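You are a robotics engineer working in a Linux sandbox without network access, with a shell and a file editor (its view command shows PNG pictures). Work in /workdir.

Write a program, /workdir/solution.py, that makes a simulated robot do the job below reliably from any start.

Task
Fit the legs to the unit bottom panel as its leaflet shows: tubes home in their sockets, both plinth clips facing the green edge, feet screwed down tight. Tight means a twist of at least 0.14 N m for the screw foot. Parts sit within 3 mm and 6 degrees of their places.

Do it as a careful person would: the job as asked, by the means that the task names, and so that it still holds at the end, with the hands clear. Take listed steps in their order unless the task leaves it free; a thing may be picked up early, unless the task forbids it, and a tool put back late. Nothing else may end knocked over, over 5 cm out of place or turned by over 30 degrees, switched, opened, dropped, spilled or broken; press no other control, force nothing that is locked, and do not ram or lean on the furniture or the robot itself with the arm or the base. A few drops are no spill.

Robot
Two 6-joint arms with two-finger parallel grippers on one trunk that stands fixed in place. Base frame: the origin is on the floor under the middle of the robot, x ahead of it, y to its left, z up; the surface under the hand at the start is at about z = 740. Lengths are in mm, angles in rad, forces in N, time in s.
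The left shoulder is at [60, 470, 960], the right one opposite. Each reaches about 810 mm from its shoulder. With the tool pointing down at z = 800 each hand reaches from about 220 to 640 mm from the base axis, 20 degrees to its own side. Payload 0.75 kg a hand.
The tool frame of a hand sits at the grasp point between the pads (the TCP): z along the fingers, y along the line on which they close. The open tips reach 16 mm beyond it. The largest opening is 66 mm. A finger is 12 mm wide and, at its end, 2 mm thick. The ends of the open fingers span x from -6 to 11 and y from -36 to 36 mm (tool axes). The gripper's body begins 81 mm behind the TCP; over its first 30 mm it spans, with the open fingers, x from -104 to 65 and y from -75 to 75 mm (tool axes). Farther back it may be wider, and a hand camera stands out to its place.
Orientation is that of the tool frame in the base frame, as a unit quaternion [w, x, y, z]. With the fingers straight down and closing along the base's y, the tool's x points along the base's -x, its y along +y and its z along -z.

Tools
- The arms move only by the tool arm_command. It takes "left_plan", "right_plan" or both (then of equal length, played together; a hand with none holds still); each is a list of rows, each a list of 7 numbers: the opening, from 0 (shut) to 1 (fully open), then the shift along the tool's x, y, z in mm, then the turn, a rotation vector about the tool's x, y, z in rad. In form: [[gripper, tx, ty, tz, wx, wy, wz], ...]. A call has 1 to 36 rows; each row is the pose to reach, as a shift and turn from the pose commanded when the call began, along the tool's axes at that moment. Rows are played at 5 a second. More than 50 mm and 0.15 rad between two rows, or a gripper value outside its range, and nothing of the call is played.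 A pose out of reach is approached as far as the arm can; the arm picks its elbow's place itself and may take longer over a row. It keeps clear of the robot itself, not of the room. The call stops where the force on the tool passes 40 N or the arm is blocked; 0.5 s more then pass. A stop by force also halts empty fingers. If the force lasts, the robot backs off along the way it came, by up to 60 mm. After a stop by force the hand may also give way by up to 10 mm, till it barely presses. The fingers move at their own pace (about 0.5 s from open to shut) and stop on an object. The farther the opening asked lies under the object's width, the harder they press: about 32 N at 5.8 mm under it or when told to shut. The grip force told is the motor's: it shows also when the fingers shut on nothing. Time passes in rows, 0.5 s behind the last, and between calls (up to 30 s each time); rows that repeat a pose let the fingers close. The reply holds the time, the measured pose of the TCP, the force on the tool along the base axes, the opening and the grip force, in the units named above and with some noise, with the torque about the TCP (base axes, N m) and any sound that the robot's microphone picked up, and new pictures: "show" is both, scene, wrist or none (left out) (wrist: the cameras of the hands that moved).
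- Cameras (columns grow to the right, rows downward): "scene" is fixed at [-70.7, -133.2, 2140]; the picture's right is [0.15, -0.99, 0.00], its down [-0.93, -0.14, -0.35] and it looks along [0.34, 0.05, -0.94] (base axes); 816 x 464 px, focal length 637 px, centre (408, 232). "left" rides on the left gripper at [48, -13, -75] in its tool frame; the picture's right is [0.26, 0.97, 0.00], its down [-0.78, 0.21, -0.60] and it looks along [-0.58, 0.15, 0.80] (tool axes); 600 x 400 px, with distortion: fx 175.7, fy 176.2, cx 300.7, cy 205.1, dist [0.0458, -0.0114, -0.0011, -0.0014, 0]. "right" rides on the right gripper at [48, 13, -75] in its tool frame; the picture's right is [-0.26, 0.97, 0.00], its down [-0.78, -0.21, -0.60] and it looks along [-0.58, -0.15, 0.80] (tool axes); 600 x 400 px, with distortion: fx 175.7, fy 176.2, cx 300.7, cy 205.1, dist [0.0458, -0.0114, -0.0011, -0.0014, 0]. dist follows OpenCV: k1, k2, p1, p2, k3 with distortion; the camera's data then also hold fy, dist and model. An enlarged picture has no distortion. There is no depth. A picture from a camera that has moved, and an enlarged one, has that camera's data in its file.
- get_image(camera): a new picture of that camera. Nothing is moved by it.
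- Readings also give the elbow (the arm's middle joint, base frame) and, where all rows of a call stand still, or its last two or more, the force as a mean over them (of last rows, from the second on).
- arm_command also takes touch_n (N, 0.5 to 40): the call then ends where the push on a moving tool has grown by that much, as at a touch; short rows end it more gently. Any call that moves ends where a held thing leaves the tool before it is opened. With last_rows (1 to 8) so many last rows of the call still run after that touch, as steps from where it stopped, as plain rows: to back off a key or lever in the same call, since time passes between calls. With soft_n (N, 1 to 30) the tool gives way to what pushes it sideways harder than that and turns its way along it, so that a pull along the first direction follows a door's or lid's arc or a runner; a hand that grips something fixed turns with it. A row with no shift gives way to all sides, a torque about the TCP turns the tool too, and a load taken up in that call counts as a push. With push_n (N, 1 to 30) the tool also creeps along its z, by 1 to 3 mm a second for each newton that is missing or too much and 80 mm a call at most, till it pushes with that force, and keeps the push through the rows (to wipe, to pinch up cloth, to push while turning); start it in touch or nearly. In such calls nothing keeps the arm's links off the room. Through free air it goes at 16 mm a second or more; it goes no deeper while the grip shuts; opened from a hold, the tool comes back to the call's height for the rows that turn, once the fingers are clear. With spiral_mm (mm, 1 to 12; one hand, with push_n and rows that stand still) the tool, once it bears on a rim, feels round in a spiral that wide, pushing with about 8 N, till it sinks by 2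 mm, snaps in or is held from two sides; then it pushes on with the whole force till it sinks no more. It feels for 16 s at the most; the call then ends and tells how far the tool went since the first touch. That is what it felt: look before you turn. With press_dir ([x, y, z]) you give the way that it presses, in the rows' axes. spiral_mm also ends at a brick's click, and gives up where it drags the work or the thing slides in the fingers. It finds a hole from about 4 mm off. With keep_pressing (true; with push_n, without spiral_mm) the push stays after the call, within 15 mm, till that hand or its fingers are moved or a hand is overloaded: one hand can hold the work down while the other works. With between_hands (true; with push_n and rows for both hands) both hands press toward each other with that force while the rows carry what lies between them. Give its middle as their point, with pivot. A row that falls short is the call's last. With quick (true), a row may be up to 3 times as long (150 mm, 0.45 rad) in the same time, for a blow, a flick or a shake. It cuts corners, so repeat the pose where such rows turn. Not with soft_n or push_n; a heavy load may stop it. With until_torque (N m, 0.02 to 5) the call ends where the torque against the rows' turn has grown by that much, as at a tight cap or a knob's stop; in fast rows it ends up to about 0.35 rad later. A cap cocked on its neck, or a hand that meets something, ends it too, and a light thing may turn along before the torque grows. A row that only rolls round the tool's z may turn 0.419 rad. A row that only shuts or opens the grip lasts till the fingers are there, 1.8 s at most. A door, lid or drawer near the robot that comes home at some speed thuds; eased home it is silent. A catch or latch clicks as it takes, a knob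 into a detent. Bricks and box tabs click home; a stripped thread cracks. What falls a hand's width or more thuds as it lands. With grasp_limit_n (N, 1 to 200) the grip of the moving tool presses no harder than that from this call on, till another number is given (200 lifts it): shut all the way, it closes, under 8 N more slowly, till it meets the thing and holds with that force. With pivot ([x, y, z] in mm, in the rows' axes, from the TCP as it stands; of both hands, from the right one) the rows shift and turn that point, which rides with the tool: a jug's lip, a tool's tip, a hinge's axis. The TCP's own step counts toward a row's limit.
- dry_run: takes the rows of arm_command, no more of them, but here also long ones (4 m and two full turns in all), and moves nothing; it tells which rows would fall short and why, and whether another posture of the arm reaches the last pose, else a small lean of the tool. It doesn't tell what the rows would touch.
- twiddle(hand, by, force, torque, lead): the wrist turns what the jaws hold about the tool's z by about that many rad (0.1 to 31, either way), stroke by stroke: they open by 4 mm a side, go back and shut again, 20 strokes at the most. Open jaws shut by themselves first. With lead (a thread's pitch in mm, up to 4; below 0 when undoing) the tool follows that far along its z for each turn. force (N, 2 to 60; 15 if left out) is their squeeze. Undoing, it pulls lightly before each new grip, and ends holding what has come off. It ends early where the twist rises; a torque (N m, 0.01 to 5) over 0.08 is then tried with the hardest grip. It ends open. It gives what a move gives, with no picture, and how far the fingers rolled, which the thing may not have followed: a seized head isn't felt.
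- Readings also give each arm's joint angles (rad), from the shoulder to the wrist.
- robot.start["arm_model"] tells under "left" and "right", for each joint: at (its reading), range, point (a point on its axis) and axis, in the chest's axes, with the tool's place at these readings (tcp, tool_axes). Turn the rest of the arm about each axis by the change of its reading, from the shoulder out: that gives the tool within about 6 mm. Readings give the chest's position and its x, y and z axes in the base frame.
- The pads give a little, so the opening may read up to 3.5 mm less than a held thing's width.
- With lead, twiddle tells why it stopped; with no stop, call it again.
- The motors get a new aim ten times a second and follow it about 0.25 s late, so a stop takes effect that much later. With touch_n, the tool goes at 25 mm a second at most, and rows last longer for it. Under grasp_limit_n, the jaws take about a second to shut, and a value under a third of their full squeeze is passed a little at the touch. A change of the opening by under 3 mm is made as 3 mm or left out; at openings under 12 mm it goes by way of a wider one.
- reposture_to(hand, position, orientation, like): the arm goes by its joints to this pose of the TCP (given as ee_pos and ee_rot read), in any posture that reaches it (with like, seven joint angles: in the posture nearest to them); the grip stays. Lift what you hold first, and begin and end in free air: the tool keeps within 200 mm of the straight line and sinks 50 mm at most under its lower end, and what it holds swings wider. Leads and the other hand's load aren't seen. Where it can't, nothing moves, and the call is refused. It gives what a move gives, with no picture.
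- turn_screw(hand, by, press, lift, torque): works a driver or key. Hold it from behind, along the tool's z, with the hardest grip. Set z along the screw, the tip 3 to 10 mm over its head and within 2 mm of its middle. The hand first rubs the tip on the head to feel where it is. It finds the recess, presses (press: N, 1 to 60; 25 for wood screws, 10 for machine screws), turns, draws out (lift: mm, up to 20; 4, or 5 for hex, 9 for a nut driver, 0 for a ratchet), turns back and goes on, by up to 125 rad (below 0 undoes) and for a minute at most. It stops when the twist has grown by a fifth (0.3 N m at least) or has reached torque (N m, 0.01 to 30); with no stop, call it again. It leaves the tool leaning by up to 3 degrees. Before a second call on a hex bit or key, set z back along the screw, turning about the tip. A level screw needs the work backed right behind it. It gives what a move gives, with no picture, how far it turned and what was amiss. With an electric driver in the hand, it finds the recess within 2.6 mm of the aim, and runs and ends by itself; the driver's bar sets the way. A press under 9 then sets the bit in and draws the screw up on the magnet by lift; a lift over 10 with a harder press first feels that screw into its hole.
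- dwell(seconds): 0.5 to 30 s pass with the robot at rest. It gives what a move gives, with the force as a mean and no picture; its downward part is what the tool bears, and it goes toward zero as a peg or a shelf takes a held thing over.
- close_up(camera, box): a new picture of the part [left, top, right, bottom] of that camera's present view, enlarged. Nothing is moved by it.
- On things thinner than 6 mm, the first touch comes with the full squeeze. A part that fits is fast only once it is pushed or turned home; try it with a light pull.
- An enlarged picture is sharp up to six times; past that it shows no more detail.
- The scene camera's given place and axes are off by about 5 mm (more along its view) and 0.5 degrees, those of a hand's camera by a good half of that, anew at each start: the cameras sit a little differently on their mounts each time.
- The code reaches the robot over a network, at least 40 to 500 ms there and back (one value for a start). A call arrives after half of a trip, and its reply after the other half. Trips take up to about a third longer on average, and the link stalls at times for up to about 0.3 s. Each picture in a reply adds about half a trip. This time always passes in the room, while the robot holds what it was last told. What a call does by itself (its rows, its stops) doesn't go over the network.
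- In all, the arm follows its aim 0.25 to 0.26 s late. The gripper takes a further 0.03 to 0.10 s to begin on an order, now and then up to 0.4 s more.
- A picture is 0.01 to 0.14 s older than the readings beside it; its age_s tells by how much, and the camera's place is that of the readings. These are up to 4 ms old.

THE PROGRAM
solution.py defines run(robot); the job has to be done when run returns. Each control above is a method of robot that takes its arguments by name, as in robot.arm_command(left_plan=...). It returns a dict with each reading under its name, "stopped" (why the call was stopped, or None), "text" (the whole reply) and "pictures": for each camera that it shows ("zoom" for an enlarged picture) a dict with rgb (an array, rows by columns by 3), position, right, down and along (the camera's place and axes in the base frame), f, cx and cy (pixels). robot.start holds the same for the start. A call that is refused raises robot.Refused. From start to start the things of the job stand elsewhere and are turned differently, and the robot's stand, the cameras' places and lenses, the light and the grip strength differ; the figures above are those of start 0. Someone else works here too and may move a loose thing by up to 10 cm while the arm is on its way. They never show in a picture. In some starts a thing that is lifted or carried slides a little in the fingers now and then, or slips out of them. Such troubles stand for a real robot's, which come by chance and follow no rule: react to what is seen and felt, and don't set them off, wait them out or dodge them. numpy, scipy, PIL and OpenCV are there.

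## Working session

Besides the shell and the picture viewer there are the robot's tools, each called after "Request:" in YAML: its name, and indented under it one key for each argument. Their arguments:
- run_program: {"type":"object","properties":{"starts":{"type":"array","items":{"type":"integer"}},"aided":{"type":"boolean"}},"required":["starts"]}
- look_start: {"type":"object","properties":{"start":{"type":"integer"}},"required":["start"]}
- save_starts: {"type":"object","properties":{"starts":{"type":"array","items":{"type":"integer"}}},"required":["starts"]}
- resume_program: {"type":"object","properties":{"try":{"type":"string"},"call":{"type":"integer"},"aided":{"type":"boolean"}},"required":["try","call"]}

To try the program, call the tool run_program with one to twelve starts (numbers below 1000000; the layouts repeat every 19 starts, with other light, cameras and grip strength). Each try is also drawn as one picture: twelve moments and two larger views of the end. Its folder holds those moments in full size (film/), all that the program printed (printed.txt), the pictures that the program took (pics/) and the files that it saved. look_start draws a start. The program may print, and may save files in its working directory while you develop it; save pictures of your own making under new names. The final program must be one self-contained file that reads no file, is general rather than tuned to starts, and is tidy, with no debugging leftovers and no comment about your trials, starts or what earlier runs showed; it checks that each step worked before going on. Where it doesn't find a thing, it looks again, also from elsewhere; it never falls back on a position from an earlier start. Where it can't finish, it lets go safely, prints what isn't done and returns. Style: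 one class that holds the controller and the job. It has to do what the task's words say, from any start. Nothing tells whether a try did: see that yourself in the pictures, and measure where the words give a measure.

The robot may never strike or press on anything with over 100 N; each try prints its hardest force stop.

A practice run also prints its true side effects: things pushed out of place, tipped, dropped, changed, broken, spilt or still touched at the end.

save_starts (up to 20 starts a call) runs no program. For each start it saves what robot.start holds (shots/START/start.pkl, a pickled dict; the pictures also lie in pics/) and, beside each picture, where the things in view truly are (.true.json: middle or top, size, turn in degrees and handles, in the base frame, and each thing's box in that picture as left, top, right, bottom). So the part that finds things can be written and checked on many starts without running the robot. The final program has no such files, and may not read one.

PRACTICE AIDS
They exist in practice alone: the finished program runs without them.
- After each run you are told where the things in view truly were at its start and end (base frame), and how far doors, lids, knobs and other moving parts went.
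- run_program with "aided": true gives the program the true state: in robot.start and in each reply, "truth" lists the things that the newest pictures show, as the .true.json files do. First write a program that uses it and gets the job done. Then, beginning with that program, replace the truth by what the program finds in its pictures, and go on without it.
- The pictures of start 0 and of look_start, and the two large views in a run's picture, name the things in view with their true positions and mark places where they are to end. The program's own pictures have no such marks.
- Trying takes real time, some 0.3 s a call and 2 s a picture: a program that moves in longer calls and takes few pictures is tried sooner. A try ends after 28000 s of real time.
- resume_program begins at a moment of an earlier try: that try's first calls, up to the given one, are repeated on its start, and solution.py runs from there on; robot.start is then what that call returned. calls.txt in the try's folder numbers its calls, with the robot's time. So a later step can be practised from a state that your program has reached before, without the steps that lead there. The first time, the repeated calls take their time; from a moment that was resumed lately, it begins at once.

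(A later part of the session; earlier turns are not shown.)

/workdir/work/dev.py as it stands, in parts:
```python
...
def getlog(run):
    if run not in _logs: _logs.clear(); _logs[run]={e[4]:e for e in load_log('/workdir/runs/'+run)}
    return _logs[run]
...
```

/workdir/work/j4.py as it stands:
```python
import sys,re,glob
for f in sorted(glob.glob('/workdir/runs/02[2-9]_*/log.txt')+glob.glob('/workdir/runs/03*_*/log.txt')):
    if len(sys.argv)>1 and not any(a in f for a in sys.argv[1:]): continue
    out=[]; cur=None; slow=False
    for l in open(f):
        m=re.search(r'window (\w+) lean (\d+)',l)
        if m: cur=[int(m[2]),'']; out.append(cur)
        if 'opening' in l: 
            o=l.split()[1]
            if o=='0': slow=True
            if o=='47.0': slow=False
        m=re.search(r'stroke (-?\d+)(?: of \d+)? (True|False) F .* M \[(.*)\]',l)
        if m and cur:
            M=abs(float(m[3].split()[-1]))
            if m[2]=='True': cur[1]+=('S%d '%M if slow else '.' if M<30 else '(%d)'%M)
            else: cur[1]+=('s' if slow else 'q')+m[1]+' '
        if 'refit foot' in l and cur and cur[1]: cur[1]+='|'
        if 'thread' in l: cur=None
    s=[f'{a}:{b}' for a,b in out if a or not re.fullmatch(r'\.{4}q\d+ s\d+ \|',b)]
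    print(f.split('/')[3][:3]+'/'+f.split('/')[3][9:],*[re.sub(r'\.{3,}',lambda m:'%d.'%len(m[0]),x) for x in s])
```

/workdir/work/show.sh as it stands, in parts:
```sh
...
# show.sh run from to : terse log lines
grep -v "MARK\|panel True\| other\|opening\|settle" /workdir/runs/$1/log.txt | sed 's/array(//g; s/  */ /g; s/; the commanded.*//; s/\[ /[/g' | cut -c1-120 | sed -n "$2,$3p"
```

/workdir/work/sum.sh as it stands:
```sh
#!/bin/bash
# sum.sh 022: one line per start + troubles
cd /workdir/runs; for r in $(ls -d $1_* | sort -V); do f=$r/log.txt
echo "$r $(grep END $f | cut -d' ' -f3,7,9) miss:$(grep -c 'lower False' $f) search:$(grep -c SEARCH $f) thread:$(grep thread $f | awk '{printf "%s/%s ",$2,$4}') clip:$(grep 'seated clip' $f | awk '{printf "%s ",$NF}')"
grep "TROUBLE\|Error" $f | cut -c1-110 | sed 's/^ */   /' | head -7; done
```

Request:
run_program:
  starts: [44,45,47,48,49,51,52,53,54,55,56,57]
  aided: true

```text
start 44: the program ran to its end; ended at 2148 s after 558 calls; force stops 0; side effects: none; picture: runs/027_start44/film.png
truly, at the start (base frame, mm): unit bottom panel middle [498.0, 26.0, 773.0], turned -90.0 degrees; leg tube middle [562.0, 250.0, 797.0], turned -117.0 degrees; leg tube middle [616.0, 332.0, 797.0], turned 82.0 degrees; leg tube middle [440.0, 407.0, 797.0], turned 162.0 degrees; leg tube middle [343.0, 404.0, 797.0], turned -102.0 degrees; plinth clip middle [354.0, 336.0, 765.0], turned -149.0 degrees; plinth clip middle [384.0, 246.0, 765.0], turned -90.0 degrees; screw foot middle [594.0, -269.0, 771.0], turned 121.0 degrees; screw foot middle [443.0, -378.0, 771.0], turned 5.0 degrees; screw foot middle [593.0, -183.0, 771.0], turned 90.0 degrees; screw foot middle [355.0, -345.0, 771.0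], turned -12.0 degrees; unit legs kit board middle [489.0, 26.0, 758.0], turned -90.0 degrees
truly, at the end (base frame, mm): unit bottom panel middle [498.0, 26.0, 773.0], turned -90.0 degrees; leg tube middle [424.0, -79.0, 823.0], turned 150.0 degrees; leg tube middle [573.0, 131.0, 823.0], turned 90.0 degrees; leg tube middle [574.0, -79.0, 823.0], turned 151.0 degrees; leg tube middle [424.0, 131.0, 823.0], turned -90.0 degrees; plinth clip middle [328.0, 360.0, 772.0], turned -128.0 degrees; plinth clip middle [413.0, -79.0, 813.0], turned -91.0 degrees; screw foot middle [594.0, -269.0, 771.0], turned 121.0 degrees; screw foot middle [443.0, -378.0, 771.0], turned 5.0 degrees; screw foot middle [593.0, -183.0, 771.0], turned 90.0 degrees; screw foot middle [355.0, -345.0, 771.0], turned -12.0 degrees; brown mailer right inner wall middle [453.0, 759.0, 741.0], turned to 0.0 degrees (shut 90.0, open 0.0); brown mailer right wall top middle [453.0, 792.0, 741.0], turned to 0.0 degrees (shut 90.0, open 0.0); wax tin middle [580.0, 685.0, 749.0], turned -90.0 degrees; brown mailer right front ear middle [367.0, 835.0, 741.0], turned to -0.0 degrees (shut 90.0, open 0.0)
truly, parts that move: brown mailer right inner wall turns from 90 (shut) to 0 (open) degrees: 0 at the start, 0 to 0 on the way, 0 at the end; brown mailer right wall top turns from 90 (shut) to 0 (open) degrees: 0 at the start, 0 to 0 on the way, 0 at the end; brown mailer right front ear turns from 90 (shut) to 0 (open) degrees: -0 at the start, -0 to -0 on the way, -0 at the end; brown mailer right outer wall turns from 90 (shut) to 0 (open) degrees: -0 at the start, -0 to -0 on the way, -0 at the end
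Stopping: no clip can be taken
Not done: the clip at socket 1
Not done: the foot at socket 3
Not done: the foot at socket 1
Not done: the foot at socket 4
Not done: the foot at socket 2

start 45: the program ran to its end; ended at 1220 s after 696 calls; force stops 0; side effects: none; picture: runs/027_start45/film.png
truly, at the start (base frame, mm): unit bottom panel middle [492.0, 32.0, 773.0], turned -91.0 degrees; leg tube middle [544.0, 429.0, 797.0], turned 92.0 degrees; leg tube middle [714.0, 309.0, 757.0], turned 91.0 degrees; leg tube middle [714.0, 363.0, 757.0], turned 79.0 degrees; leg tube middle [563.0, 255.0, 797.0], turned -91.0 degrees; plinth clip middle [375.0, 437.0, 765.0], turned 37.0 degrees; plinth clip middle [356.0, 272.0, 765.0], turned 31.0 degrees; screw foot middle [610.0, -252.0, 771.0], turned -45.0 degrees; screw foot middle [384.0, -324.0, 772.0], turned -33.0 degrees; screw foot middle [517.0, -194.0, 773.0], turned -91.0 degrees; screw foot middle [536.0, -335.0, 771.0], turned -102.0 degrees; unit legs kit board middle [483.0, 32.0, 758.0], turned -91.0 degrees
truly, at the end (base frame, mm): unit bottom panel middle [493.0, 32.0, 773.0], turned -92.0 degrees; leg tube middle [571.0, 135.0, 823.0], turned 145.0 degrees; leg tube middle [421.0, 139.0, 823.0], turned 87.0 degrees; leg tube middle [565.0, -75.0, 823.0], turned -154.0 degrees; leg tube middle [415.0, -71.0, 823.0], turned -95.0 degrees; plinth clip middle [411.0, 139.0, 813.0], turned -92.0 degrees; plinth clip middle [406.0, -71.0, 813.0], turned -91.0 degrees; screw foot middle [565.0, -75.0, 867.0], turned -63.0 degrees; screw foot middle [571.0, 135.0, 867.0], turned -156.0 degrees; screw foot middle [415.0, -71.0, 867.0], turned -96.0 degrees; screw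 foot middle [421.0, 139.0, 867.0], turned -135.0 degrees; brown mailer right inner wall middle [453.0, 759.0, 741.0], turned to 0.0 degrees (shut 90.0, open 0.0); brown mailer right wall top middle [453.0, 792.0, 741.0], turned to 0.0 degrees (shut 90.0, open 0.0); wax tin middle [580.0, 685.0, 749.0], turned -90.0 degrees
truly, parts that move: brown mailer right inner wall turns from 90 (shut) to 0 (open) degrees: 0 at the start, 0 to 0 on the way, 0 at the end; brown mailer right wall top turns from 90 (shut) to 0 (open) degrees: 0 at the start, 0 to 0 on the way, 0 at the end; brown mailer right front ear turns from 90 (shut) to 0 (open) degrees: -0 at the start, -0 to -0 on the way, -0 at the end; brown mailer right outer wall turns from 90 (shut) to 0 (open) degrees: -0 at the start, -0 to -0 on the way, -0 at the end; brown mailer right back ear turns from 90 (shut) to 0 (open) degrees: 0 at the start, 0 to 0 on the way, 0 at the end

start 47: the program ran to its end; ended at 1071 s after 610 calls; force stops 0; side effects: none; picture: runs/027_start47/film.png
truly, at the start (base frame, mm): unit bottom panel middle [490.0, 17.0, 773.0], turned -89.0 degrees; leg tube middle [363.0, 339.0, 797.0], turned -173.0 degrees; leg tube middle [587.0, 382.0, 797.0], turned -108.0 degrees; leg tube middle [450.0, 404.0, 797.0], turned -35.0 degrees; leg tube middle [699.0, 275.0, 757.0], turned -81.0 degrees; plinth clip middle [375.0, 425.0, 765.0], turned -9.0 degrees; plinth clip middle [342.0, 225.0, 765.0], turned 19.0 degrees; screw foot middle [378.0, -269.0, 771.0], turned 77.0 degrees; screw foot middle [610.0, -352.0, 771.0], turned 154.0 degrees; screw foot middle [490.0, -368.0, 771.0], turned 90.0 degrees; screw foot middle [572.0, -261.0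, 772.0], turned -117.0 degrees; unit legs kit board middle [481.0, 17.0, 758.0], turned -89.0 degrees
truly, at the end (base frame, mm): unit bottom panel middle [490.0, 17.0, 773.0], turned -89.0 degrees; leg tube middle [414.0, 121.0, 823.0], turned -152.0 degrees; leg tube middle [418.0, -89.0, 823.0], turned -93.0 degrees; leg tube middle [564.0, 124.0, 823.0], turned -32.0 degrees; leg tube middle [568.0, -86.0, 823.0], turned 28.0 degrees; plinth clip middle [404.0, 121.0, 813.0], turned -88.0 degrees; plinth clip middle [408.0, -89.0, 813.0], turned -89.0 degrees; screw foot middle [418.0, -89.0, 867.0], turned 82.0 degrees; screw foot middle [414.0, 121.0, 867.0], turned 152.0 degrees; screw foot middle [564.0, 124.0, 867.0], turned -32.0 degrees; screw foot middle [568.0, -86.0, 867.0], turned -88.0 degrees; brown mailer right inner wall middle [453.0, 759.0, 741.0], turned to 0.0 degrees (shut 90.0, open 0.0); brown mailer right wall top middle [453.0, 792.0, 741.0], turned to 0.0 degrees (shut 90.0, open 0.0); brown mailer right front ear middle [367.0, 835.0, 741.0], turned to -0.0 degrees (shut 90.0, open 0.0); wax tin middle [580.0, 685.0, 749.0], turned -90.0 degrees
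truly, parts that move: brown mailer right inner wall turns from 90 (shut) to 0 (open) degrees: 0 at the start, 0 to 0 on the way, 0 at the end; brown mailer right wall top turns from 90 (shut) to 0 (open) degrees: 0 at the start, 0 to 0 on the way, 0 at the end; brown mailer right front ear turns from 90 (shut) to 0 (open) degrees: -0 at the start, -0 to -0 on the way, -0 at the end; brown mailer right back ear turns from 90 (shut) to 0 (open) degrees: 0 at the start, 0 to 0 on the way, 0 at the end; brown mailer right outer wall turns from 90 (shut) to 0 (open) degrees: -0 at the start, -0 to -0 on the way, -0 at the end

start 48: the program ran to its end; ended at 1051 s after 554 calls; force stops 0; side effects: none; picture: runs/027_start48/film.png
truly, at the start (base frame, mm): unit bottom panel middle [496.0, -43.0, 773.0], turned -91.0 degrees; leg tube middle [389.0, 252.0, 797.0], turned 13.0 degrees; leg tube middle [349.0, 166.0, 797.0], turned -85.0 degrees; leg tube middle [520.0, 334.0, 797.0], turned -35.0 degrees; leg tube middle [450.0, 357.0, 797.0], turned -89.0 degrees; plinth clip middle [382.0, 368.0, 765.0], turned -33.0 degrees; plinth clip middle [600.0, 317.0, 765.0], turned 160.0 degrees; screw foot middle [352.0, -403.0, 771.0], turned 179.0 degrees; screw foot middle [350.0, -270.0, 771.0], turned -108.0 degrees; screw foot middle [453.0, -437.0, 771.0], turned -161.0 degrees; screw foot middle [606.0, -358.0, 771.0], turned 63.0 degrees; unit legs kit board middle [487.0, -43.0, 758.0], turned -91.0 degrees; unit legs leaflet middle [775.0, -131.0, 873.0], turned -86.0 degrees
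truly, at the end (base frame, mm): unit bottom panel middle [496.0, -43.0, 773.0], turned -91.0 degrees; leg tube middle [424.0, 64.0, 823.0], turned 25.0 degrees; leg tube middle [569.0, -150.0, 823.0], turned -92.0 degrees; leg tube middle [574.0, 60.0, 823.0], turned -153.0 degrees; leg tube middle [419.0, -146.0, 823.0], turned -94.0 degrees; plinth clip middle [409.0, -146.0, 813.0], turned -94.0 degrees; plinth clip middle [414.0, 64.0, 813.0], turned -89.0 degrees; screw foot middle [419.0, -146.0, 867.0], turned 175.0 degrees; screw foot middle [569.0, -150.0, 867.0], turned -51.0 degrees; screw foot middle [574.0, 60.0, 867.0], turned 151.0 degrees; screw foot middle [424.0, 64.0, 867.0], turned 162.0 degrees; brown mailer right inner wall middle [453.0, 659.0, 741.0], turned to 0.0 degrees (shut 90.0, open 0.0); brown mailer right front ear middle [367.0, 735.0, 741.0], turned to -0.0 degrees (shut 90.0, open 0.0); brown mailer right wall top middle [453.0, 692.0, 741.0], turned to 0.0 degrees (shut 90.0, open 0.0); brown mailer right outer wall middle [453.0, 726.0, 741.0], turned to -0.0 degrees (shut 90.0, open 0.0); wax tin middle [580.0, 585.0, 749.0], turned -90.0 degrees
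truly, parts that move: brown mailer right inner wall turns from 90 (shut) to 0 (open) degrees: 0 at the start, 0 to 0 on the way, 0 at the end; brown mailer right front ear turns from 90 (shut) to 0 (open) degrees: -0 at the start, -0 to -0 on the way, -0 at the end; brown mailer right wall top turns from 90 (shut) to 0 (open) degrees: 0 at the start, 0 to 0 on the way, 0 at the end; brown mailer right outer wall turns from 90 (shut) to 0 (open) degrees: -0 at the start, -0 to -0 on the way, -0 at the end

start 49: the program ran to its end; ended at 1180 s after 575 calls; force stops 0; side effects: none; picture: runs/027_start49/film.png
truly, at the start (base frame, mm): unit bottom panel middle [499.0, -36.0, 773.0], turned -91.0 degrees; leg tube middle [535.0, 326.0, 797.0], turned 102.0 degrees; leg tube middle [641.0, 289.0, 797.0], turned 65.0 degrees; leg tube middle [358.0, 365.0, 797.0], turned -64.0 degrees; leg tube middle [427.0, 372.0, 797.0], turned -116.0 degrees; plinth clip middle [365.0, 292.0, 765.0], turned -178.0 degrees; plinth clip middle [376.0, 175.0, 765.0], turned 22.0 degrees; screw foot middle [369.0, -277.0, 771.0], turned 68.0 degrees; screw foot middle [355.0, -362.0, 771.0], turned 58.0 degrees; screw foot middle [572.0, -247.0, 772.0], turned 8.0 degrees; screw foot middle [589.0, -410.0, 771.0], turned -120.0 degrees; unit legs kit board middle [490.0, -36.0, 758.0], turned -91.0 degrees
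truly, at the end (base frame, mm): unit bottom panel middle [499.0, -36.0, 773.0], turned -91.0 degrees; leg tube middle [573.0, -142.0, 823.0], turned 86.0 degrees; leg tube middle [427.0, 70.0, 823.0], turned 86.0 degrees; leg tube middle [577.0, 67.0, 823.0], turned -34.0 degrees; leg tube middle [423.0, -140.0, 823.0], turned -94.0 degrees; plinth clip middle [413.0, -139.0, 813.0], turned -92.0 degrees; plinth clip middle [417.0, 70.0, 813.0], turned -89.0 degrees; screw foot middle [423.0, -140.0, 867.0], turned 64.0 degrees; screw foot middle [427.0, 70.0, 867.0], turned 174.0 degrees; screw foot middle [573.0, -142.0, 867.0], turned 19.0 degrees; screw foot middle [577.0, 67.0, 867.0], turned -124.0 degrees; brown mailer right inner wall middle [453.0, 659.0, 741.0], turned to 0.0 degrees (shut 90.0, open 0.0); brown mailer right front ear middle [367.0, 735.0, 741.0], turned to -0.0 degrees (shut 90.0, open 0.0); brown mailer right wall top middle [453.0, 692.0, 741.0], turned to 0.0 degrees (shut 90.0, open 0.0); brown mailer right outer wall middle [453.0, 726.0, 741.0], turned to -0.0 degrees (shut 90.0, open 0.0); wax tin middle [580.0, 585.0, 749.0], turned -90.0 degrees
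truly, parts that move: brown mailer right inner wall turns from 90 (shut) to 0 (open) degrees: 0 at the start, 0 to 0 on the way, 0 at the end; brown mailer right front ear turns from 90 (shut) to 0 (open) degrees: -0 at the start, -0 to -0 on the way, -0 at the end; brown mailer right wall top turns from 90 (shut) to 0 (open) degrees: 0 at the start, 0 to 0 on the way, 0 at the end; brown mailer right outer wall turns from 90 (shut) to 0 (open) degrees: -0 at the start, -0 to -0 on the way, -0 at the end; brown mailer right back ear turns from 90 (shut) to 0 (open) degrees: 0 at the start, 0 to 0 on the way, 0 at the end

start 51: the program ran to its end; ended at 929 s after 528 calls; force stops 0; side effects: none; picture: runs/027_start51/film.png
truly, at the start (base frame, mm): unit bottom panel middle [397.0, 113.0, 773.0], turned -91.0 degrees; leg tube middle [271.0, 507.0, 797.0], turned -65.0 degrees; leg tube middle [254.0, 344.0, 797.0], turned 34.0 degrees; leg tube middle [388.0, 494.0, 797.0], turned 89.0 degrees; leg tube middle [452.0, 480.0, 797.0], turned -2.0 degrees; plinth clip middle [582.0, 402.0, 765.0], turned 94.0 degrees; plinth clip middle [312.0, 427.0, 765.0], turned 149.0 degrees; screw foot middle [371.0, -278.0, 771.0], turned 163.0 degrees; screw foot middle [259.0, -260.0, 771.0], turned 20.0 degrees; screw foot middle [503.0, -139.0, 771.0], turned 65.0 degrees; screw foot middle [274.0, -144.0, 771.0], turned -45.0 degrees; unit legs kit board middle [387.0, 113.0, 758.0], turned -91.0 degrees; unit legs leaflet middle [679.0, 32.0, 873.0], turned -90.0 degrees
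truly, at the end (base frame, mm): unit bottom panel middle [397.0, 113.0, 773.0], turned -91.0 degrees; leg tube middle [324.0, 219.0, 823.0], turned -94.0 degrees; leg tube middle [474.0, 217.0, 823.0], turned 86.0 degrees; leg tube middle [471.0, 7.0, 823.0], turned 86.0 degrees; leg tube middle [321.0, 9.0, 823.0], turned -34.0 degrees; plinth clip middle [311.0, 9.0, 813.0], turned -88.0 degrees; plinth clip middle [315.0, 219.0, 813.0], turned -90.0 degrees; screw foot middle [324.0, 219.0, 867.0], turned 115.0 degrees; screw foot middle [321.0, 9.0, 867.0], turned -60.0 degrees; screw foot middle [471.0, 7.0, 867.0], turned 121.0 degrees; screw foot middle [474.0, 217.0, 867.0], turned -47.0 degrees; wax tin middle [480.0, 735.0, 749.0], turned -90.0 degrees; brown mailer right inner wall middle [353.0, 809.0, 741.0], turned to 0.0 degrees (shut 90.0, open 0.0); brown mailer right wall top middle [353.0, 842.0, 741.0], turned to 0.0 degrees (shut 90.0, open 0.0)
truly, parts that move: brown mailer right inner wall turns from 90 (shut) to 0 (open) degrees: 0 at the start, 0 to 0 on the way, 0 at the end; brown mailer right wall top turns from 90 (shut) to 0 (open) degrees: 0 at the start, 0 to 0 on the way, 0 at the end; brown mailer right outer wall turns from 90 (shut) to 0 (open) degrees: -0 at the start, -0 to -0 on the way, -0 at the end; brown mailer right front ear turns from 90 (shut) to 0 (open) degrees: -0 at the start, -0 to -0 on the way, -0 at the end; brown mailer right back ear turns from 90 (shut) to 0 (open) degrees: 0 at the start, 0 to 0 on the way, 0 at the end

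start 52: the program ran to its end; ended at 898 s after 505 calls; force stops 0; side effects: none; picture: runs/027_start52/film.png
truly, at the start (base frame, mm): unit bottom panel middle [371.0, 75.0, 773.0], turned 1.0 degrees; leg tube middle [358.0, 243.0, 797.0], turned 49.0 degrees; leg tube middle [508.0, 377.0, 797.0], turned 162.0 degrees; leg tube middle [375.0, 438.0, 797.0], turned -67.0 degrees; leg tube middle [294.0, 398.0, 797.0], turned 79.0 degrees; plinth clip middle [278.0, 316.0, 765.0], turned -128.0 degrees; plinth clip middle [277.0, 472.0, 765.0], turned 138.0 degrees; screw foot middle [502.0, -245.0, 771.0], turned -29.0 degrees; screw foot middle [419.0, -324.0, 771.0], turned 164.0 degrees; screw foot middle [281.0, -263.0, 772.0], turned 53.0 degrees; screw foot middle [488.0, -141.0, 771.0], turned -16.0 degrees; unit legs kit board middle [372.0, 85.0, 758.0], turned -88.0 degrees; unit legs leaflet middle [666.0, 189.0, 873.0], turned -89.0 degrees
truly, at the end (base frame, mm): unit bottom panel middle [371.0, 75.0, 773.0], turned 0.0 degrees; leg tube middle [476.0, 151.0, 823.0], turned 57.0 degrees; leg tube middle [477.0, 1.0, 823.0], turned 177.0 degrees; leg tube middle [267.0, 0.0, 823.0], turned -63.0 degrees; leg tube middle [266.0, 150.0, 823.0], turned 57.0 degrees; plinth clip middle [267.0, -10.0, 813.0], turned 2.0 degrees; plinth clip middle [477.0, -9.0, 813.0], turned 1.0 degrees; screw foot middle [476.0, 151.0, 867.0], turned 43.0 degrees; screw foot middle [266.0, 150.0, 867.0], turned -64.0 degrees; screw foot middle [267.0, 0.0, 867.0], turned 6.0 degrees; screw foot middle [477.0, 1.0, 867.0], turned 41.0 degrees; brown mailer right inner wall middle [353.0, 809.0, 741.0], turned to 0.0 degrees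 (shut 90.0, open 0.0)
truly, parts that move: brown mailer right inner wall turns from 90 (shut) to 0 (open) degrees: 0 at the start, 0 to 0 on the way, 0 at the end; brown mailer right wall top turns from 90 (shut) to 0 (open) degrees: 0 at the start, 0 to 0 on the way, 0 at the end; brown mailer right outer wall turns from 90 (shut) to 0 (open) degrees: -0 at the start, -0 to -0 on the way, -0 at the end; brown mailer right front ear turns from 90 (shut) to 0 (open) degrees: -0 at the start, -0 to -0 on the way, -0 at the end

start 53: the program ran to its end; ended at 966 s after 591 calls; force stops 0; side effects: none; picture: runs/027_start53/film.png
truly, at the start (base frame, mm): unit bottom panel middle [483.0, 99.0, 773.0], turned -89.0 degrees; leg tube middle [555.0, 470.0, 797.0], turned 82.0 degrees; leg tube middle [599.0, 285.0, 797.0], turned -176.0 degrees; leg tube middle [475.0, 469.0, 797.0], turned 127.0 degrees; leg tube middle [546.0, 325.0, 797.0], turned -89.0 degrees; plinth clip middle [363.0, 495.0, 765.0], turned 115.0 degrees; plinth clip middle [347.0, 354.0, 765.0], turned -113.0 degrees; screw foot middle [347.0, -232.0, 771.0], turned -13.0 degrees; screw foot middle [472.0, -291.0, 771.0], turned 155.0 degrees; screw foot middle [568.0, -97.0, 771.0], turned 81.0 degrees; screw foot middle [559.0, -216.0, 773.0], turned -5.0 degrees; unit legs kit board middle [474.0, 99.0, 758.0], turned -89.0 degrees
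truly, at the end (base frame, mm): unit bottom panel middle [483.0, 99.0, 773.0], turned -89.0 degrees; leg tube middle [558.0, 205.0, 823.0], turned 88.0 degrees; leg tube middle [408.0, 203.0, 823.0], turned 148.0 degrees; leg tube middle [560.0, -5.0, 823.0], turned 149.0 degrees; leg tube middle [410.0, -7.0, 823.0], turned -92.0 degrees; plinth clip middle [401.0, -7.0, 813.0], turned -88.0 degrees; plinth clip middle [398.0, 203.0, 813.0], turned -89.0 degrees; screw foot middle [558.0, 205.0, 867.0], turned -74.0 degrees; screw foot middle [408.0, 203.0, 867.0], turned 107.0 degrees; screw foot middle [410.0, -7.0, 867.0], turned 78.0 degrees; screw foot middle [560.0, -5.0, 867.0], turned 38.0 degrees
truly, parts that move: brown mailer right inner wall turns from 90 (shut) to 0 (open) degrees: 0 at the start, 0 to 0 on the way, 0 at the end; brown mailer right wall top turns from 90 (shut) to 0 (open) degrees: 0 at the start, 0 to 0 on the way, 0 at the end; brown mailer right outer wall turns from 90 (shut) to 0 (open) degrees: -0 at the start, -0 to -0 on the way, -0 at the end; brown mailer right back ear turns from 90 (shut) to 0 (open) degrees: 0 at the start, 0 to 0 on the way, 0 at the end; brown mailer right front ear turns from 90 (shut) to 0 (open) degrees: -0 at the start, -0 to -0 on the way, -0 at the end

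start 54: the program ran to its end; ended at 1212 s after 563 calls; force stops 0; side effects: none; picture: runs/027_start54/film.png
truly, at the start (base frame, mm): unit bottom panel middle [492.0, 84.0, 773.0], turned -91.0 degrees; leg tube middle [409.0, 369.0, 797.0], turned 123.0 degrees; leg tube middle [475.0, 309.0, 797.0], turned -91.0 degrees; leg tube middle [362.0, 459.0, 797.0], turned -115.0 degrees; leg tube middle [435.0, 435.0, 797.0], turned 148.0 degrees; plinth clip middle [549.0, 477.0, 765.0], turned 62.0 degrees; plinth clip middle [381.0, 305.0, 765.0], turned -91.0 degrees; screw foot middle [420.0, -140.0, 773.0], turned -91.0 degrees; screw foot middle [346.0, -159.0, 771.0], turned 55.0 degrees; screw foot middle [595.0, -232.0, 771.0], turned -146.0 degrees; screw foot middle [349.0, -301.0, 771.0], turned -72.0 degrees; unit legs kit board middle [483.0, 84.0, 758.0], turned -91.0 degrees
truly, at the end (base frame, mm): unit bottom panel middle [493.0, 84.0, 773.0], turned -91.0 degrees; leg tube middle [417.0, -20.0, 823.0], turned 26.0 degrees; leg tube middle [567.0, -22.0, 823.0], turned -94.0 degrees; leg tube middle [420.0, 190.0, 823.0], turned -154.0 degrees; leg tube middle [570.0, 188.0, 823.0], turned -152.0 degrees; plinth clip middle [407.0, -20.0, 813.0], turned -88.0 degrees; plinth clip middle [409.0, 190.0, 813.0], turned -90.0 degrees; screw foot middle [417.0, -20.0, 867.0], turned -109.0 degrees; screw foot middle [570.0, 188.0, 867.0], turned 24.0 degrees; screw foot middle [567.0, -22.0, 867.0], turned -93.0 degrees; screw foot middle [420.0, 190.0, 867.0], turned -165.0 degrees; brown mailer right inner wall middle [453.0, 759.0, 741.0], turned to 0.0 degrees (shut 90.0, open 0.0); brown mailer right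 wall top middle [453.0, 792.0, 741.0], turned to 0.0 degrees (shut 90.0, open 0.0); wax tin middle [580.0, 685.0, 749.0], turned -90.0 degrees; brown mailer right front ear middle [367.0, 835.0, 741.0], turned to -0.0 degrees (shut 90.0, open 0.0)
truly, parts that move: brown mailer right inner wall turns from 90 (shut) to 0 (open) degrees: 0 at the start, 0 to 0 on the way, 0 at the end; brown mailer right wall top turns from 90 (shut) to 0 (open) degrees: 0 at the start, 0 to 0 on the way, 0 at the end; brown mailer right front ear turns from 90 (shut) to 0 (open) degrees: -0 at the start, -0 to -0 on the way, -0 at the end; brown mailer right outer wall turns from 90 (shut) to 0 (open) degrees: -0 at the start, -0 to -0 on the way, -0 at the end; brown mailer right back ear turns from 90 (shut) to 0 (open) degrees: 0 at the start, 0 to 0 on the way, 0 at the end

start 55: the program ran to its end; ended at 991 s after 566 calls; force stops 0; side effects: none; picture: runs/027_start55/film.png
truly, at the start (base frame, mm): unit bottom panel middle [495.0, 48.0, 773.0], turned -89.0 degrees; leg tube middle [620.0, 375.0, 797.0], turned 58.0 degrees; leg tube middle [336.0, 234.0, 797.0], turned -25.0 degrees; leg tube middle [547.0, 406.0, 797.0], turned -40.0 degrees; leg tube middle [411.0, 238.0, 797.0], turned 130.0 degrees; plinth clip middle [365.0, 314.0, 765.0], turned -44.0 degrees; plinth clip middle [358.0, 443.0, 765.0], turned 11.0 degrees; screw foot middle [376.0, -201.0, 771.0], turned -44.0 degrees; screw foot middle [568.0, -316.0, 771.0], turned 171.0 degrees; screw foot middle [584.0, -235.0, 771.0], turned -4.0 degrees; screw foot middle [397.0, -346.0, 771.0], turned 86.0 degrees; unit legs kit board middle [485.0, 48.0, 758.0],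 turned -89.0 degrees
truly, at the end (base frame, mm): unit bottom panel middle [495.0, 48.0, 773.0], turned -89.0 degrees; leg tube middle [569.0, 154.0, 823.0], turned 30.0 degrees; leg tube middle [422.0, -58.0, 823.0], turned -32.0 degrees; leg tube middle [572.0, -56.0, 823.0], turned 148.0 degrees; plinth clip middle [412.0, -58.0, 813.0], turned -90.0 degrees; plinth clip middle [409.0, 152.0, 813.0], turned -87.0 degrees; screw foot middle [572.0, -56.0, 867.0], turned 0.0 degrees; screw foot middle [419.0, 152.0, 867.0], turned 154.0 degrees; screw foot middle [422.0, -58.0, 867.0], turned 24.0 degrees; screw foot middle [569.0, 154.0, 867.0], turned -4.0 degrees; brown mailer right inner wall middle [453.0, 759.0, 741.0], turned to 0.0 degrees (shut 90.0, open 0.0); brown mailer right wall top middle [453.0, 792.0, 741.0], turned to 0.0 degrees (shut 90.0, open 0.0); brown mailer right front ear middle [367.0, 835.0, 741.0], turned to -0.0 degrees (shut 90.0, open 0.0); wax tin middle [580.0, 685.0, 749.0], turned -90.0 degrees
truly, parts that move: brown mailer right inner wall turns from 90 (shut) to 0 (open) degrees: 0 at the start, 0 to 0 on the way, 0 at the end; brown mailer right wall top turns from 90 (shut) to 0 (open) degrees: 0 at the start, 0 to 0 on the way, 0 at the end; brown mailer right front ear turns from 90 (shut) to 0 (open) degrees: -0 at the start, -0 to -0 on the way, -0 at the end; brown mailer right outer wall turns from 90 (shut) to 0 (open) degrees: -0 at the start, -0 to -0 on the way, -0 at the end

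start 56: the program ran to its end; ended at 974 s after 548 calls; force stops 0; side effects: none; picture: runs/027_start56/film.png
truly, at the start (base frame, mm): unit bottom panel middle [486.0, 97.0, 773.0], turned -91.0 degrees; leg tube middle [609.0, 281.0, 797.0], turned 14.0 degrees; leg tube middle [373.0, 456.0, 797.0], turned 62.0 degrees; leg tube middle [562.0, 455.0, 797.0], turned 67.0 degrees; leg tube middle [453.0, 460.0, 797.0], turned -16.0 degrees; plinth clip middle [625.0, 438.0, 765.0], turned -173.0 degrees; plinth clip middle [352.0, 379.0, 765.0], turned -146.0 degrees; screw foot middle [411.0, -126.0, 773.0], turned -91.0 degrees; screw foot middle [336.0, -225.0, 771.0], turned 148.0 degrees; screw foot middle [511.0, -129.0, 773.0], turned -91.0 degrees; screw foot middle [588.0, -169.0, 771.0], turned -56.0 degrees; unit legs kit board middle [477.0, 97.0, 758.0], turned -91.0 degrees; unit legs leaflet middle [761.0, -40.0, 873.0], turned -92.0 degrees
truly, at the end (base frame, mm): unit bottom panel middle [487.0, 97.0, 773.0], turned -92.0 degrees; leg tube middle [565.0, 200.0, 823.0], turned 26.0 degrees; leg tube middle [415.0, 204.0, 823.0], turned 25.0 degrees; leg tube middle [410.0, -6.0, 823.0], turned -34.0 degrees; leg tube middle [559.0, -10.0, 823.0], turned -35.0 degrees; plinth clip middle [406.0, 204.0, 813.0], turned -91.0 degrees; plinth clip middle [399.0, -6.0, 813.0], turned -92.0 degrees; screw foot middle [565.0, 200.0, 867.0], turned -52.0 degrees; screw foot middle [415.0, 204.0, 867.0], turned 53.0 degrees; screw foot middle [409.0, -6.0, 867.0], turned -83.0 degrees; screw foot middle [559.0, -10.0, 867.0], turned -76.0 degrees; brown mailer right inner wall middle [453.0, 759.0, 741.0], turned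 to 0.0 degrees (shut 90.0, open 0.0); brown mailer right wall top middle [453.0, 792.0, 741.0], turned to 0.0 degrees (shut 90.0, open 0.0); brown mailer right front ear middle [367.0, 835.0, 741.0], turned to -0.0 degrees (shut 90.0, open 0.0); wax tin middle [580.0, 685.0, 749.0], turned -90.0 degrees
truly, parts that move: brown mailer right inner wall turns from 90 (shut) to 0 (open) degrees: 0 at the start, 0 to 0 on the way, 0 at the end; brown mailer right wall top turns from 90 (shut) to 0 (open) degrees: 0 at the start, 0 to 0 on the way, 0 at the end; brown mailer right front ear turns from 90 (shut) to 0 (open) degrees: -0 at the start, -0 to -0 on the way, -0 at the end; brown mailer right outer wall turns from 90 (shut) to 0 (open) degrees: -0 at the start, -0 to -0 on the way, -0 at the end; brown mailer right back ear turns from 90 (shut) to 0 (open) degrees: 0 at the start, 0 to 0 on the way, 0 at the end; brown mailer right lid wing turns from 90 (shut) to 0 (open) degrees: 0 at the start, 0 to 0 on the way, 0 at the end

start 57: the program ran to its end; ended at 907 s after 562 calls; force stops 0; side effects: none; picture: runs/027_start57/film.png
truly, at the start (base frame, mm): unit bottom panel middle [425.0, -23.0, 773.0], turned -90.0 degrees; leg tube middle [542.0, 307.0, 797.0], turned 64.0 degrees; leg tube middle [405.0, 202.0, 797.0], turned -90.0 degrees; leg tube middle [409.0, 335.0, 797.0], turned -166.0 degrees; leg tube middle [515.0, 364.0, 797.0], turned 95.0 degrees; plinth clip middle [330.0, 310.0, 765.0], turned -143.0 degrees; plinth clip middle [332.0, 218.0, 765.0], turned -155.0 degrees; screw foot middle [285.0, -290.0, 771.0], turned 4.0 degrees; screw foot middle [415.0, -410.0, 771.0], turned -111.0 degrees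; screw foot middle [512.0, -260.0, 771.0], turned 7.0 degrees; screw foot middle [504.0, -403.0, 771.0], turned 79.0 degrees; unit legs kit board middle [415.0, -23.0, 758.0], turned -90.0 degrees; unit legs leaflet middle [682.0, 87.0, 873.0], turned -90.0 degrees
truly, at the end (base frame, mm): unit bottom panel middle [425.0, -23.0, 773.0], turned -90.0 degrees; leg tube middle [500.0, 82.0, 823.0], turned 87.0 degrees; leg tube middle [501.0, -128.0, 823.0], turned -92.0 degrees; leg tube middle [350.0, 82.0, 823.0], turned -153.0 degrees; leg tube middle [351.0, -128.0, 823.0], turned 87.0 degrees; plinth clip middle [341.0, -129.0, 813.0], turned -90.0 degrees; plinth clip middle [340.0, 82.0, 813.0], turned -91.0 degrees; screw foot middle [351.0, -128.0, 867.0], turned 16.0 degrees; screw foot middle [500.0, 82.0, 867.0], turned -129.0 degrees; screw foot middle [501.0, -128.0, 867.0], turned 35.0 degrees; screw foot middle [350.0, 82.0, 867.0], turned -162.0 degrees; wax tin middle [530.0, 635.0, 749.0], turned -90.0 degrees; brown mailer right front ear middle [317.0, 785.0, 741.0], turned to -0.0 degrees (shut 90.0, open 0.0); yellow carton middle [565.0, 715.0, 749.0], turned -84.0 degrees
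truly, parts that move: brown mailer right inner wall turns from 90 (shut) to 0 (open) degrees: 0 at the start, 0 to 0 on the way, 0 at the end; brown mailer right wall top turns from 90 (shut) to 0 (open) degrees: 0 at the start, 0 to 0 on the way, 0 at the end; brown mailer right front ear turns from 90 (shut) to 0 (open) degrees: -0 at the start, -0 to -0 on the way, -0 at the end; brown mailer right outer wall turns from 90 (shut) to 0 (open) degrees: -0 at the start, -0 to -0 on the way, -0 at the end; brown mailer right back ear turns from 90 (shut) to 0 (open) degrees: 0 at the start, 0 to 0 on the way, 0 at the end
```

```bash
cd /workdir; work/sum.sh 027; python3 work/j4.py 027 | cut -c1-150
```

```text
027_start44 558 2148.3 2173 miss:0 search:9 thread: clip:-2.8 -0.7 
   TROUBLE #202 stopped on the way: stopped in row 6 (left hand): the held thing left the tool; the commanded p
   TROUBLE #248 no clip can be taken
   TROUBLE #294 no clip can be taken
   TROUBLE #312 a clip is not where it was
   TROUBLE #326 a clip is not where it was
   TROUBLE #372 no clip can be taken
   TROUBLE #418 no clip can be taken
027_start45 696 1219.9 166 miss:1 search:2 thread:0.0/0.1 0.0/0.6 0.0/-0.4 0.0/0.6  clip:0.8 0.9 
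   TROUBLE #26 a tube lies the other way round
   TROUBLE #80 the fingers missed a tube
   TROUBLE #88 a tube is not where it was
   TROUBLE #122 the fingers missed a tube
   TROUBLE #174 the fingers missed a tube
   TROUBLE #185 the fingers missed a tube
   TROUBLE #189 no tube can be taken
027_start47 610 1070.7 166 miss:0 search:2 thread:1.0/0.5 0.0/0.1 0.0/-0.4 0.0/-0.3  clip:-0.0 0.4 
   TROUBLE #394 the fingers missed a foot
   TROUBLE #491 a foot is not where it was
   TROUBLE #520 a foot is not where it was
027_start48 554 1050.8 88 miss:2 search:0 thread:0.0/-0.2 1.0/-0.9 0.0/0.3 1.0/0.5  clip:-1.3 0.3 
027_start49 575 1179.7 96 miss:1 search:1 thread:0.0/-0.1 0.0/-0.6 1.0/0.0 1.0/-0.2  clip:-0.6 1.2 
   TROUBLE #177 the fingers missed a clip
   TROUBLE #183 a clip is not where it was
027_start51 528 928.5 167 miss:0 search:0 thread:1.0/-0.6 2.0/0.3 0.0/0.6 0.0/1.1  clip:2.1 0.4 
   TROUBLE #118 the clip does not show in the fingers
   TROUBLE #138 the clip does not show in the fingers
027_start52 505 898.0 148 miss:0 search:0 thread:1.0/-0.6 0.0/0.9 1.0/0.7 0.0/0.4  clip:0.6 0.5 
027_start53 591 966.2 88 miss:4 search:0 thread:1.0/1.1 0.0/-0.2 -1.0/0.9 0.0/-0.4  clip:0.6 -0.6 
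027_start54 563 1211.3 85 miss:0 search:1 thread:-1.0/0.4 0.0/-0.8 0.0/-1.3 0.0/-0.1  clip:0.6 -0.3 
027_start55 566 991.4 128 miss:1 search:0 thread:0.0/-1.2 0.0/0.2 1.0/-0.2 0.0/-0.2  clip:-0.7 0.0 
027_start56 548 973.5 138 miss:0 search:0 thread:-1.0/0.1 0.0/1.0 1.0/0.4 0.0/-0.6  clip:-1.2 0.1 
027_start57 562 906.7 96 miss:0 search:1 thread:0.0/0.0 0.0/1.6 -1.0/0.5 0.0/0.0  clip:-0.7 -0.1 
   TROUBLE #143 the fingers missed a clip
   TROUBLE #191 a clip is not where it was
027/44
027/45 25:12.q82 s1 | 40:14.q61 s1 |
027/47 25:12.q9 s2 | 35:13.q121 s1 |
027/48 45:15.q46 s0 | 20:11.q84 s2 |
027/49 45:13.q146 s0 | 25:11.q90 s0 |
027/51 25:12.q100 s1 |
027/52 35:12.q92 s0 |
027/53 45:16.(31)q16 s2 | 5:9.(34)q16 s3 |
027/54 5:9.q55 s2 | 45:16.q137 s0 | 5:8.q137 s2 |
027/55 20:12.q89 s1 | 40:15.q20 s1 |
027/56 10:9.q57 s1 | 45:16.q136 s0 | 10:9.q107 s1 |
027/57 10:10.q107 s2 | 0:4.q117 s12 |q5 s16 |
```

```bash
cd /workdir; grep -n "TROUBLE #202" runs/027_start44/log.txt; grep -v "MARK\|panel True\| other\|opening\|settle" runs/027_start44/log.txt | grep -A42 -B8 "TROUBLE #202" | sed 's/array(//g; s/  */ /g; s/; the commanded.*//; s/\[ /[/g' | cut -c1-130
```

```text
189:  TROUBLE #202 stopped on the way: stopped in row 6 (left hand): the held thing left the tool; the commanded pose is now the measured one
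 refit clip 0.91 0.95/280 [-1. 0.9 0.5 -0.1 0.2 -0.7] err[4. -1. 0.5] tilt 0/0 yawerr 0.9
 seated clip True [-0.8 -0.2 0.5] yaw -0.7
BRING clip 0
 plan ('left', 'lean 0 w 43', 'cost 8.2', [357. , 336.8, 764.1]), '->', 0, None)
 refit clip 0.92 0.95/495 [-0.5 -1.7 1.6 0.8 -0.4 -0. ] err[-3. -5.3 0.7] tilt 0/0 yawerr 1.0
 hold 0.77/709 [-0.5 0.2 0.3 1.3 1.5 0.7] err[-3.9 -4.6 -0.2] tilt 2/3 yawerr 0.5
 put_on #201
 #202 STOPPED stopped in row 6 (left hand): the held thing left the tool
 TROUBLE #202 stopped on the way: stopped in row 6 (left hand): the held thing left the tool
RECOVER
BRING clip 0
 LOOK_ON clip 0
 refit clip 0.36 0.43/382 [1.7 -3.2 -2.3 -0.1 1.4 -0.5] err[1.8 208.3 0. ] tilt 0/0 yawerr 1.8
 SEARCH [0, 0, 1]
 look_at #209 [367.4 317.5 887.7]
 #219 panel False 0.00 0.00/0 [0. 0. 0. 0. 0. 0.]
 #237 panel False 0.00 0.00/0 [0. 0. 0. 0. 0. 0.]
 plan None
 TROUBLE #248 no clip can be taken
RECOVER
BRING clip 0
 LOOK_ON clip 0
 refit clip 0.40 0.45/373 [1.6 -3.5 -3.4 -0.5 0.6 0. ] err[2.3 208.6 0. ] tilt 0/0 yawerr 1.6
 SEARCH [0, 0, 1]
 look_at #263 [401.6 165.2 788.5]
 plan None
 TROUBLE #294 no clip can be taken
RECOVER
BRING clip 0
 LOOK_ON clip 0
 refit clip 0.38 0.44/385 [1.8 -3.1 -5. -0.5 0.5 0.1] err[2.2 208.4 0. ] tilt 0/0 yawerr 1.6
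 SEARCH [0, 0, 1]
 found clip 0.54 [401.1 181. 794.9] up -0.0 err[70.4 -184.1 22.9] tilt 90/102
 plan ('left', 'lean -29 w 43', 'cost 61.2', [401.1, 181. , 794.9]), '->', None, [381. , 399.5, 765. ]))
 refit clip 0.19 0.25/722 [3.1 3.5 9.8 0.1 -0.7 -0.1] err[70.6 -184.3 22.9] tilt 90/102
 refit clip 0.19 0.25/726 [7.4 12.8 -10. -2.2 -0.6 2.6] err[70.6 -184.3 22.9] tilt 90/102
 TROUBLE #312 a clip is not where it was
RECOVER
BRING clip 0
 LOOK_ON clip 0
 refit clip 0.37 0.42/401 [1.8 -3.3 2.3 -0.7 0.5 -0.1] err[1.8 208.1 0. ] tilt 0/0 yawerr 1.7
 SEARCH [0, 0, 1]
 look_at #319 [401.1 181. 794.9]
 found clip 0.56 [195.4 218.2 762.1] up 0.0 err[-135.3 -146.8 -9.9] tilt 89/102
 plan ('left', 'lean -105 w 3', 'cost 81.9', [195.4, 218.2, 762.1]), '->', None, [451. , 400.1, 771.4]))
 refit clip 0.05 0.10/371 [-0.4 0. -10.2 -0.6 2.9 0.1] err[-135.3 -146.7 -9.9] tilt 89/102
 refit clip 0.12 0.22/234 [27. 3.6 -16.6 0.3 -0.3 -0.1] err[-135.3 -146.7 -9.9] tilt 89/102
 TROUBLE #326 a clip is not where it was
RECOVER
BRING clip 0
 LOOK_ON clip 0
```

```bash
cd /workdir && cat work/v8.py; python3 - <<'E'
exec(open('/workdir/work/dev.py').read())
lg=getlog('027_start44')
for n in sorted(lg):
    if 198<n<230 and lg[n][0]=='get_image':
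        print(n,[(t['centre'],t.get('tilt'),t.get('yaw'),t.get('size')) for t in lg[n][2].get('truth',[]) if 'clip' in t['name'] and t['centre'][2]<800])
E
```

```text
# v8.py run n... : plain pictures of calls
exec(open('/workdir/work/dev.py').read())
run=sys.argv[1]; lg=getlog(run); ims=[]
for n in sys.argv[2:]:
    p=list(lg[int(n)][2]['pictures'].values())[0]; im=((p['rgb'][:,:,::-1]/255.)**.75*255).astype(np.uint8); s=min(600/im.shape[1],400/im.shape[0]); im=cv2.resize(im,None,fx=s,fy=s,interpolation=cv2.INTER_AREA)
    cv2.putText(im,n,(5,20),0,.7,(0,0,255),2); ims.append(im)
tile(ims,3 if len(ims)>4 else 2,'work/a.png')
200 []
206 [([328.0, 360.0, 772.0], 102, -128.0, [52.0, 50.0, 32.0])]
208 [([328.0, 360.0, 772.0], 102, -128.0, [52.0, 50.0, 32.0])]
211 [([328.0, 360.0, 772.0], 102, -128.0, [52.0, 50.0, 32.0])]
213 [([328.0, 360.0, 772.0], 102, -128.0, [52.0, 50.0, 32.0])]
215 [([328.0, 360.0, 772.0], 102, -128.0, [52.0, 50.0, 32.0])]
217 [([328.0, 360.0, 772.0], 102, -128.0, [52.0, 50.0, 32.0])]
219 [([328.0, 360.0, 772.0], 102, -128.0, [52.0, 50.0, 32.0])]
221 [([328.0, 360.0, 772.0], 102, -128.0, [52.0, 50.0, 32.0])]
224 [([328.0, 360.0, 772.0], 102, -128.0, [52.0, 50.0, 32.0])]
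226 [([328.0, 360.0, 772.0], 102, -128.0, [52.0, 50.0, 32.0])]
228 [([328.0, 360.0, 772.0], 102, -128.0, [52.0, 50.0, 32.0])]
```

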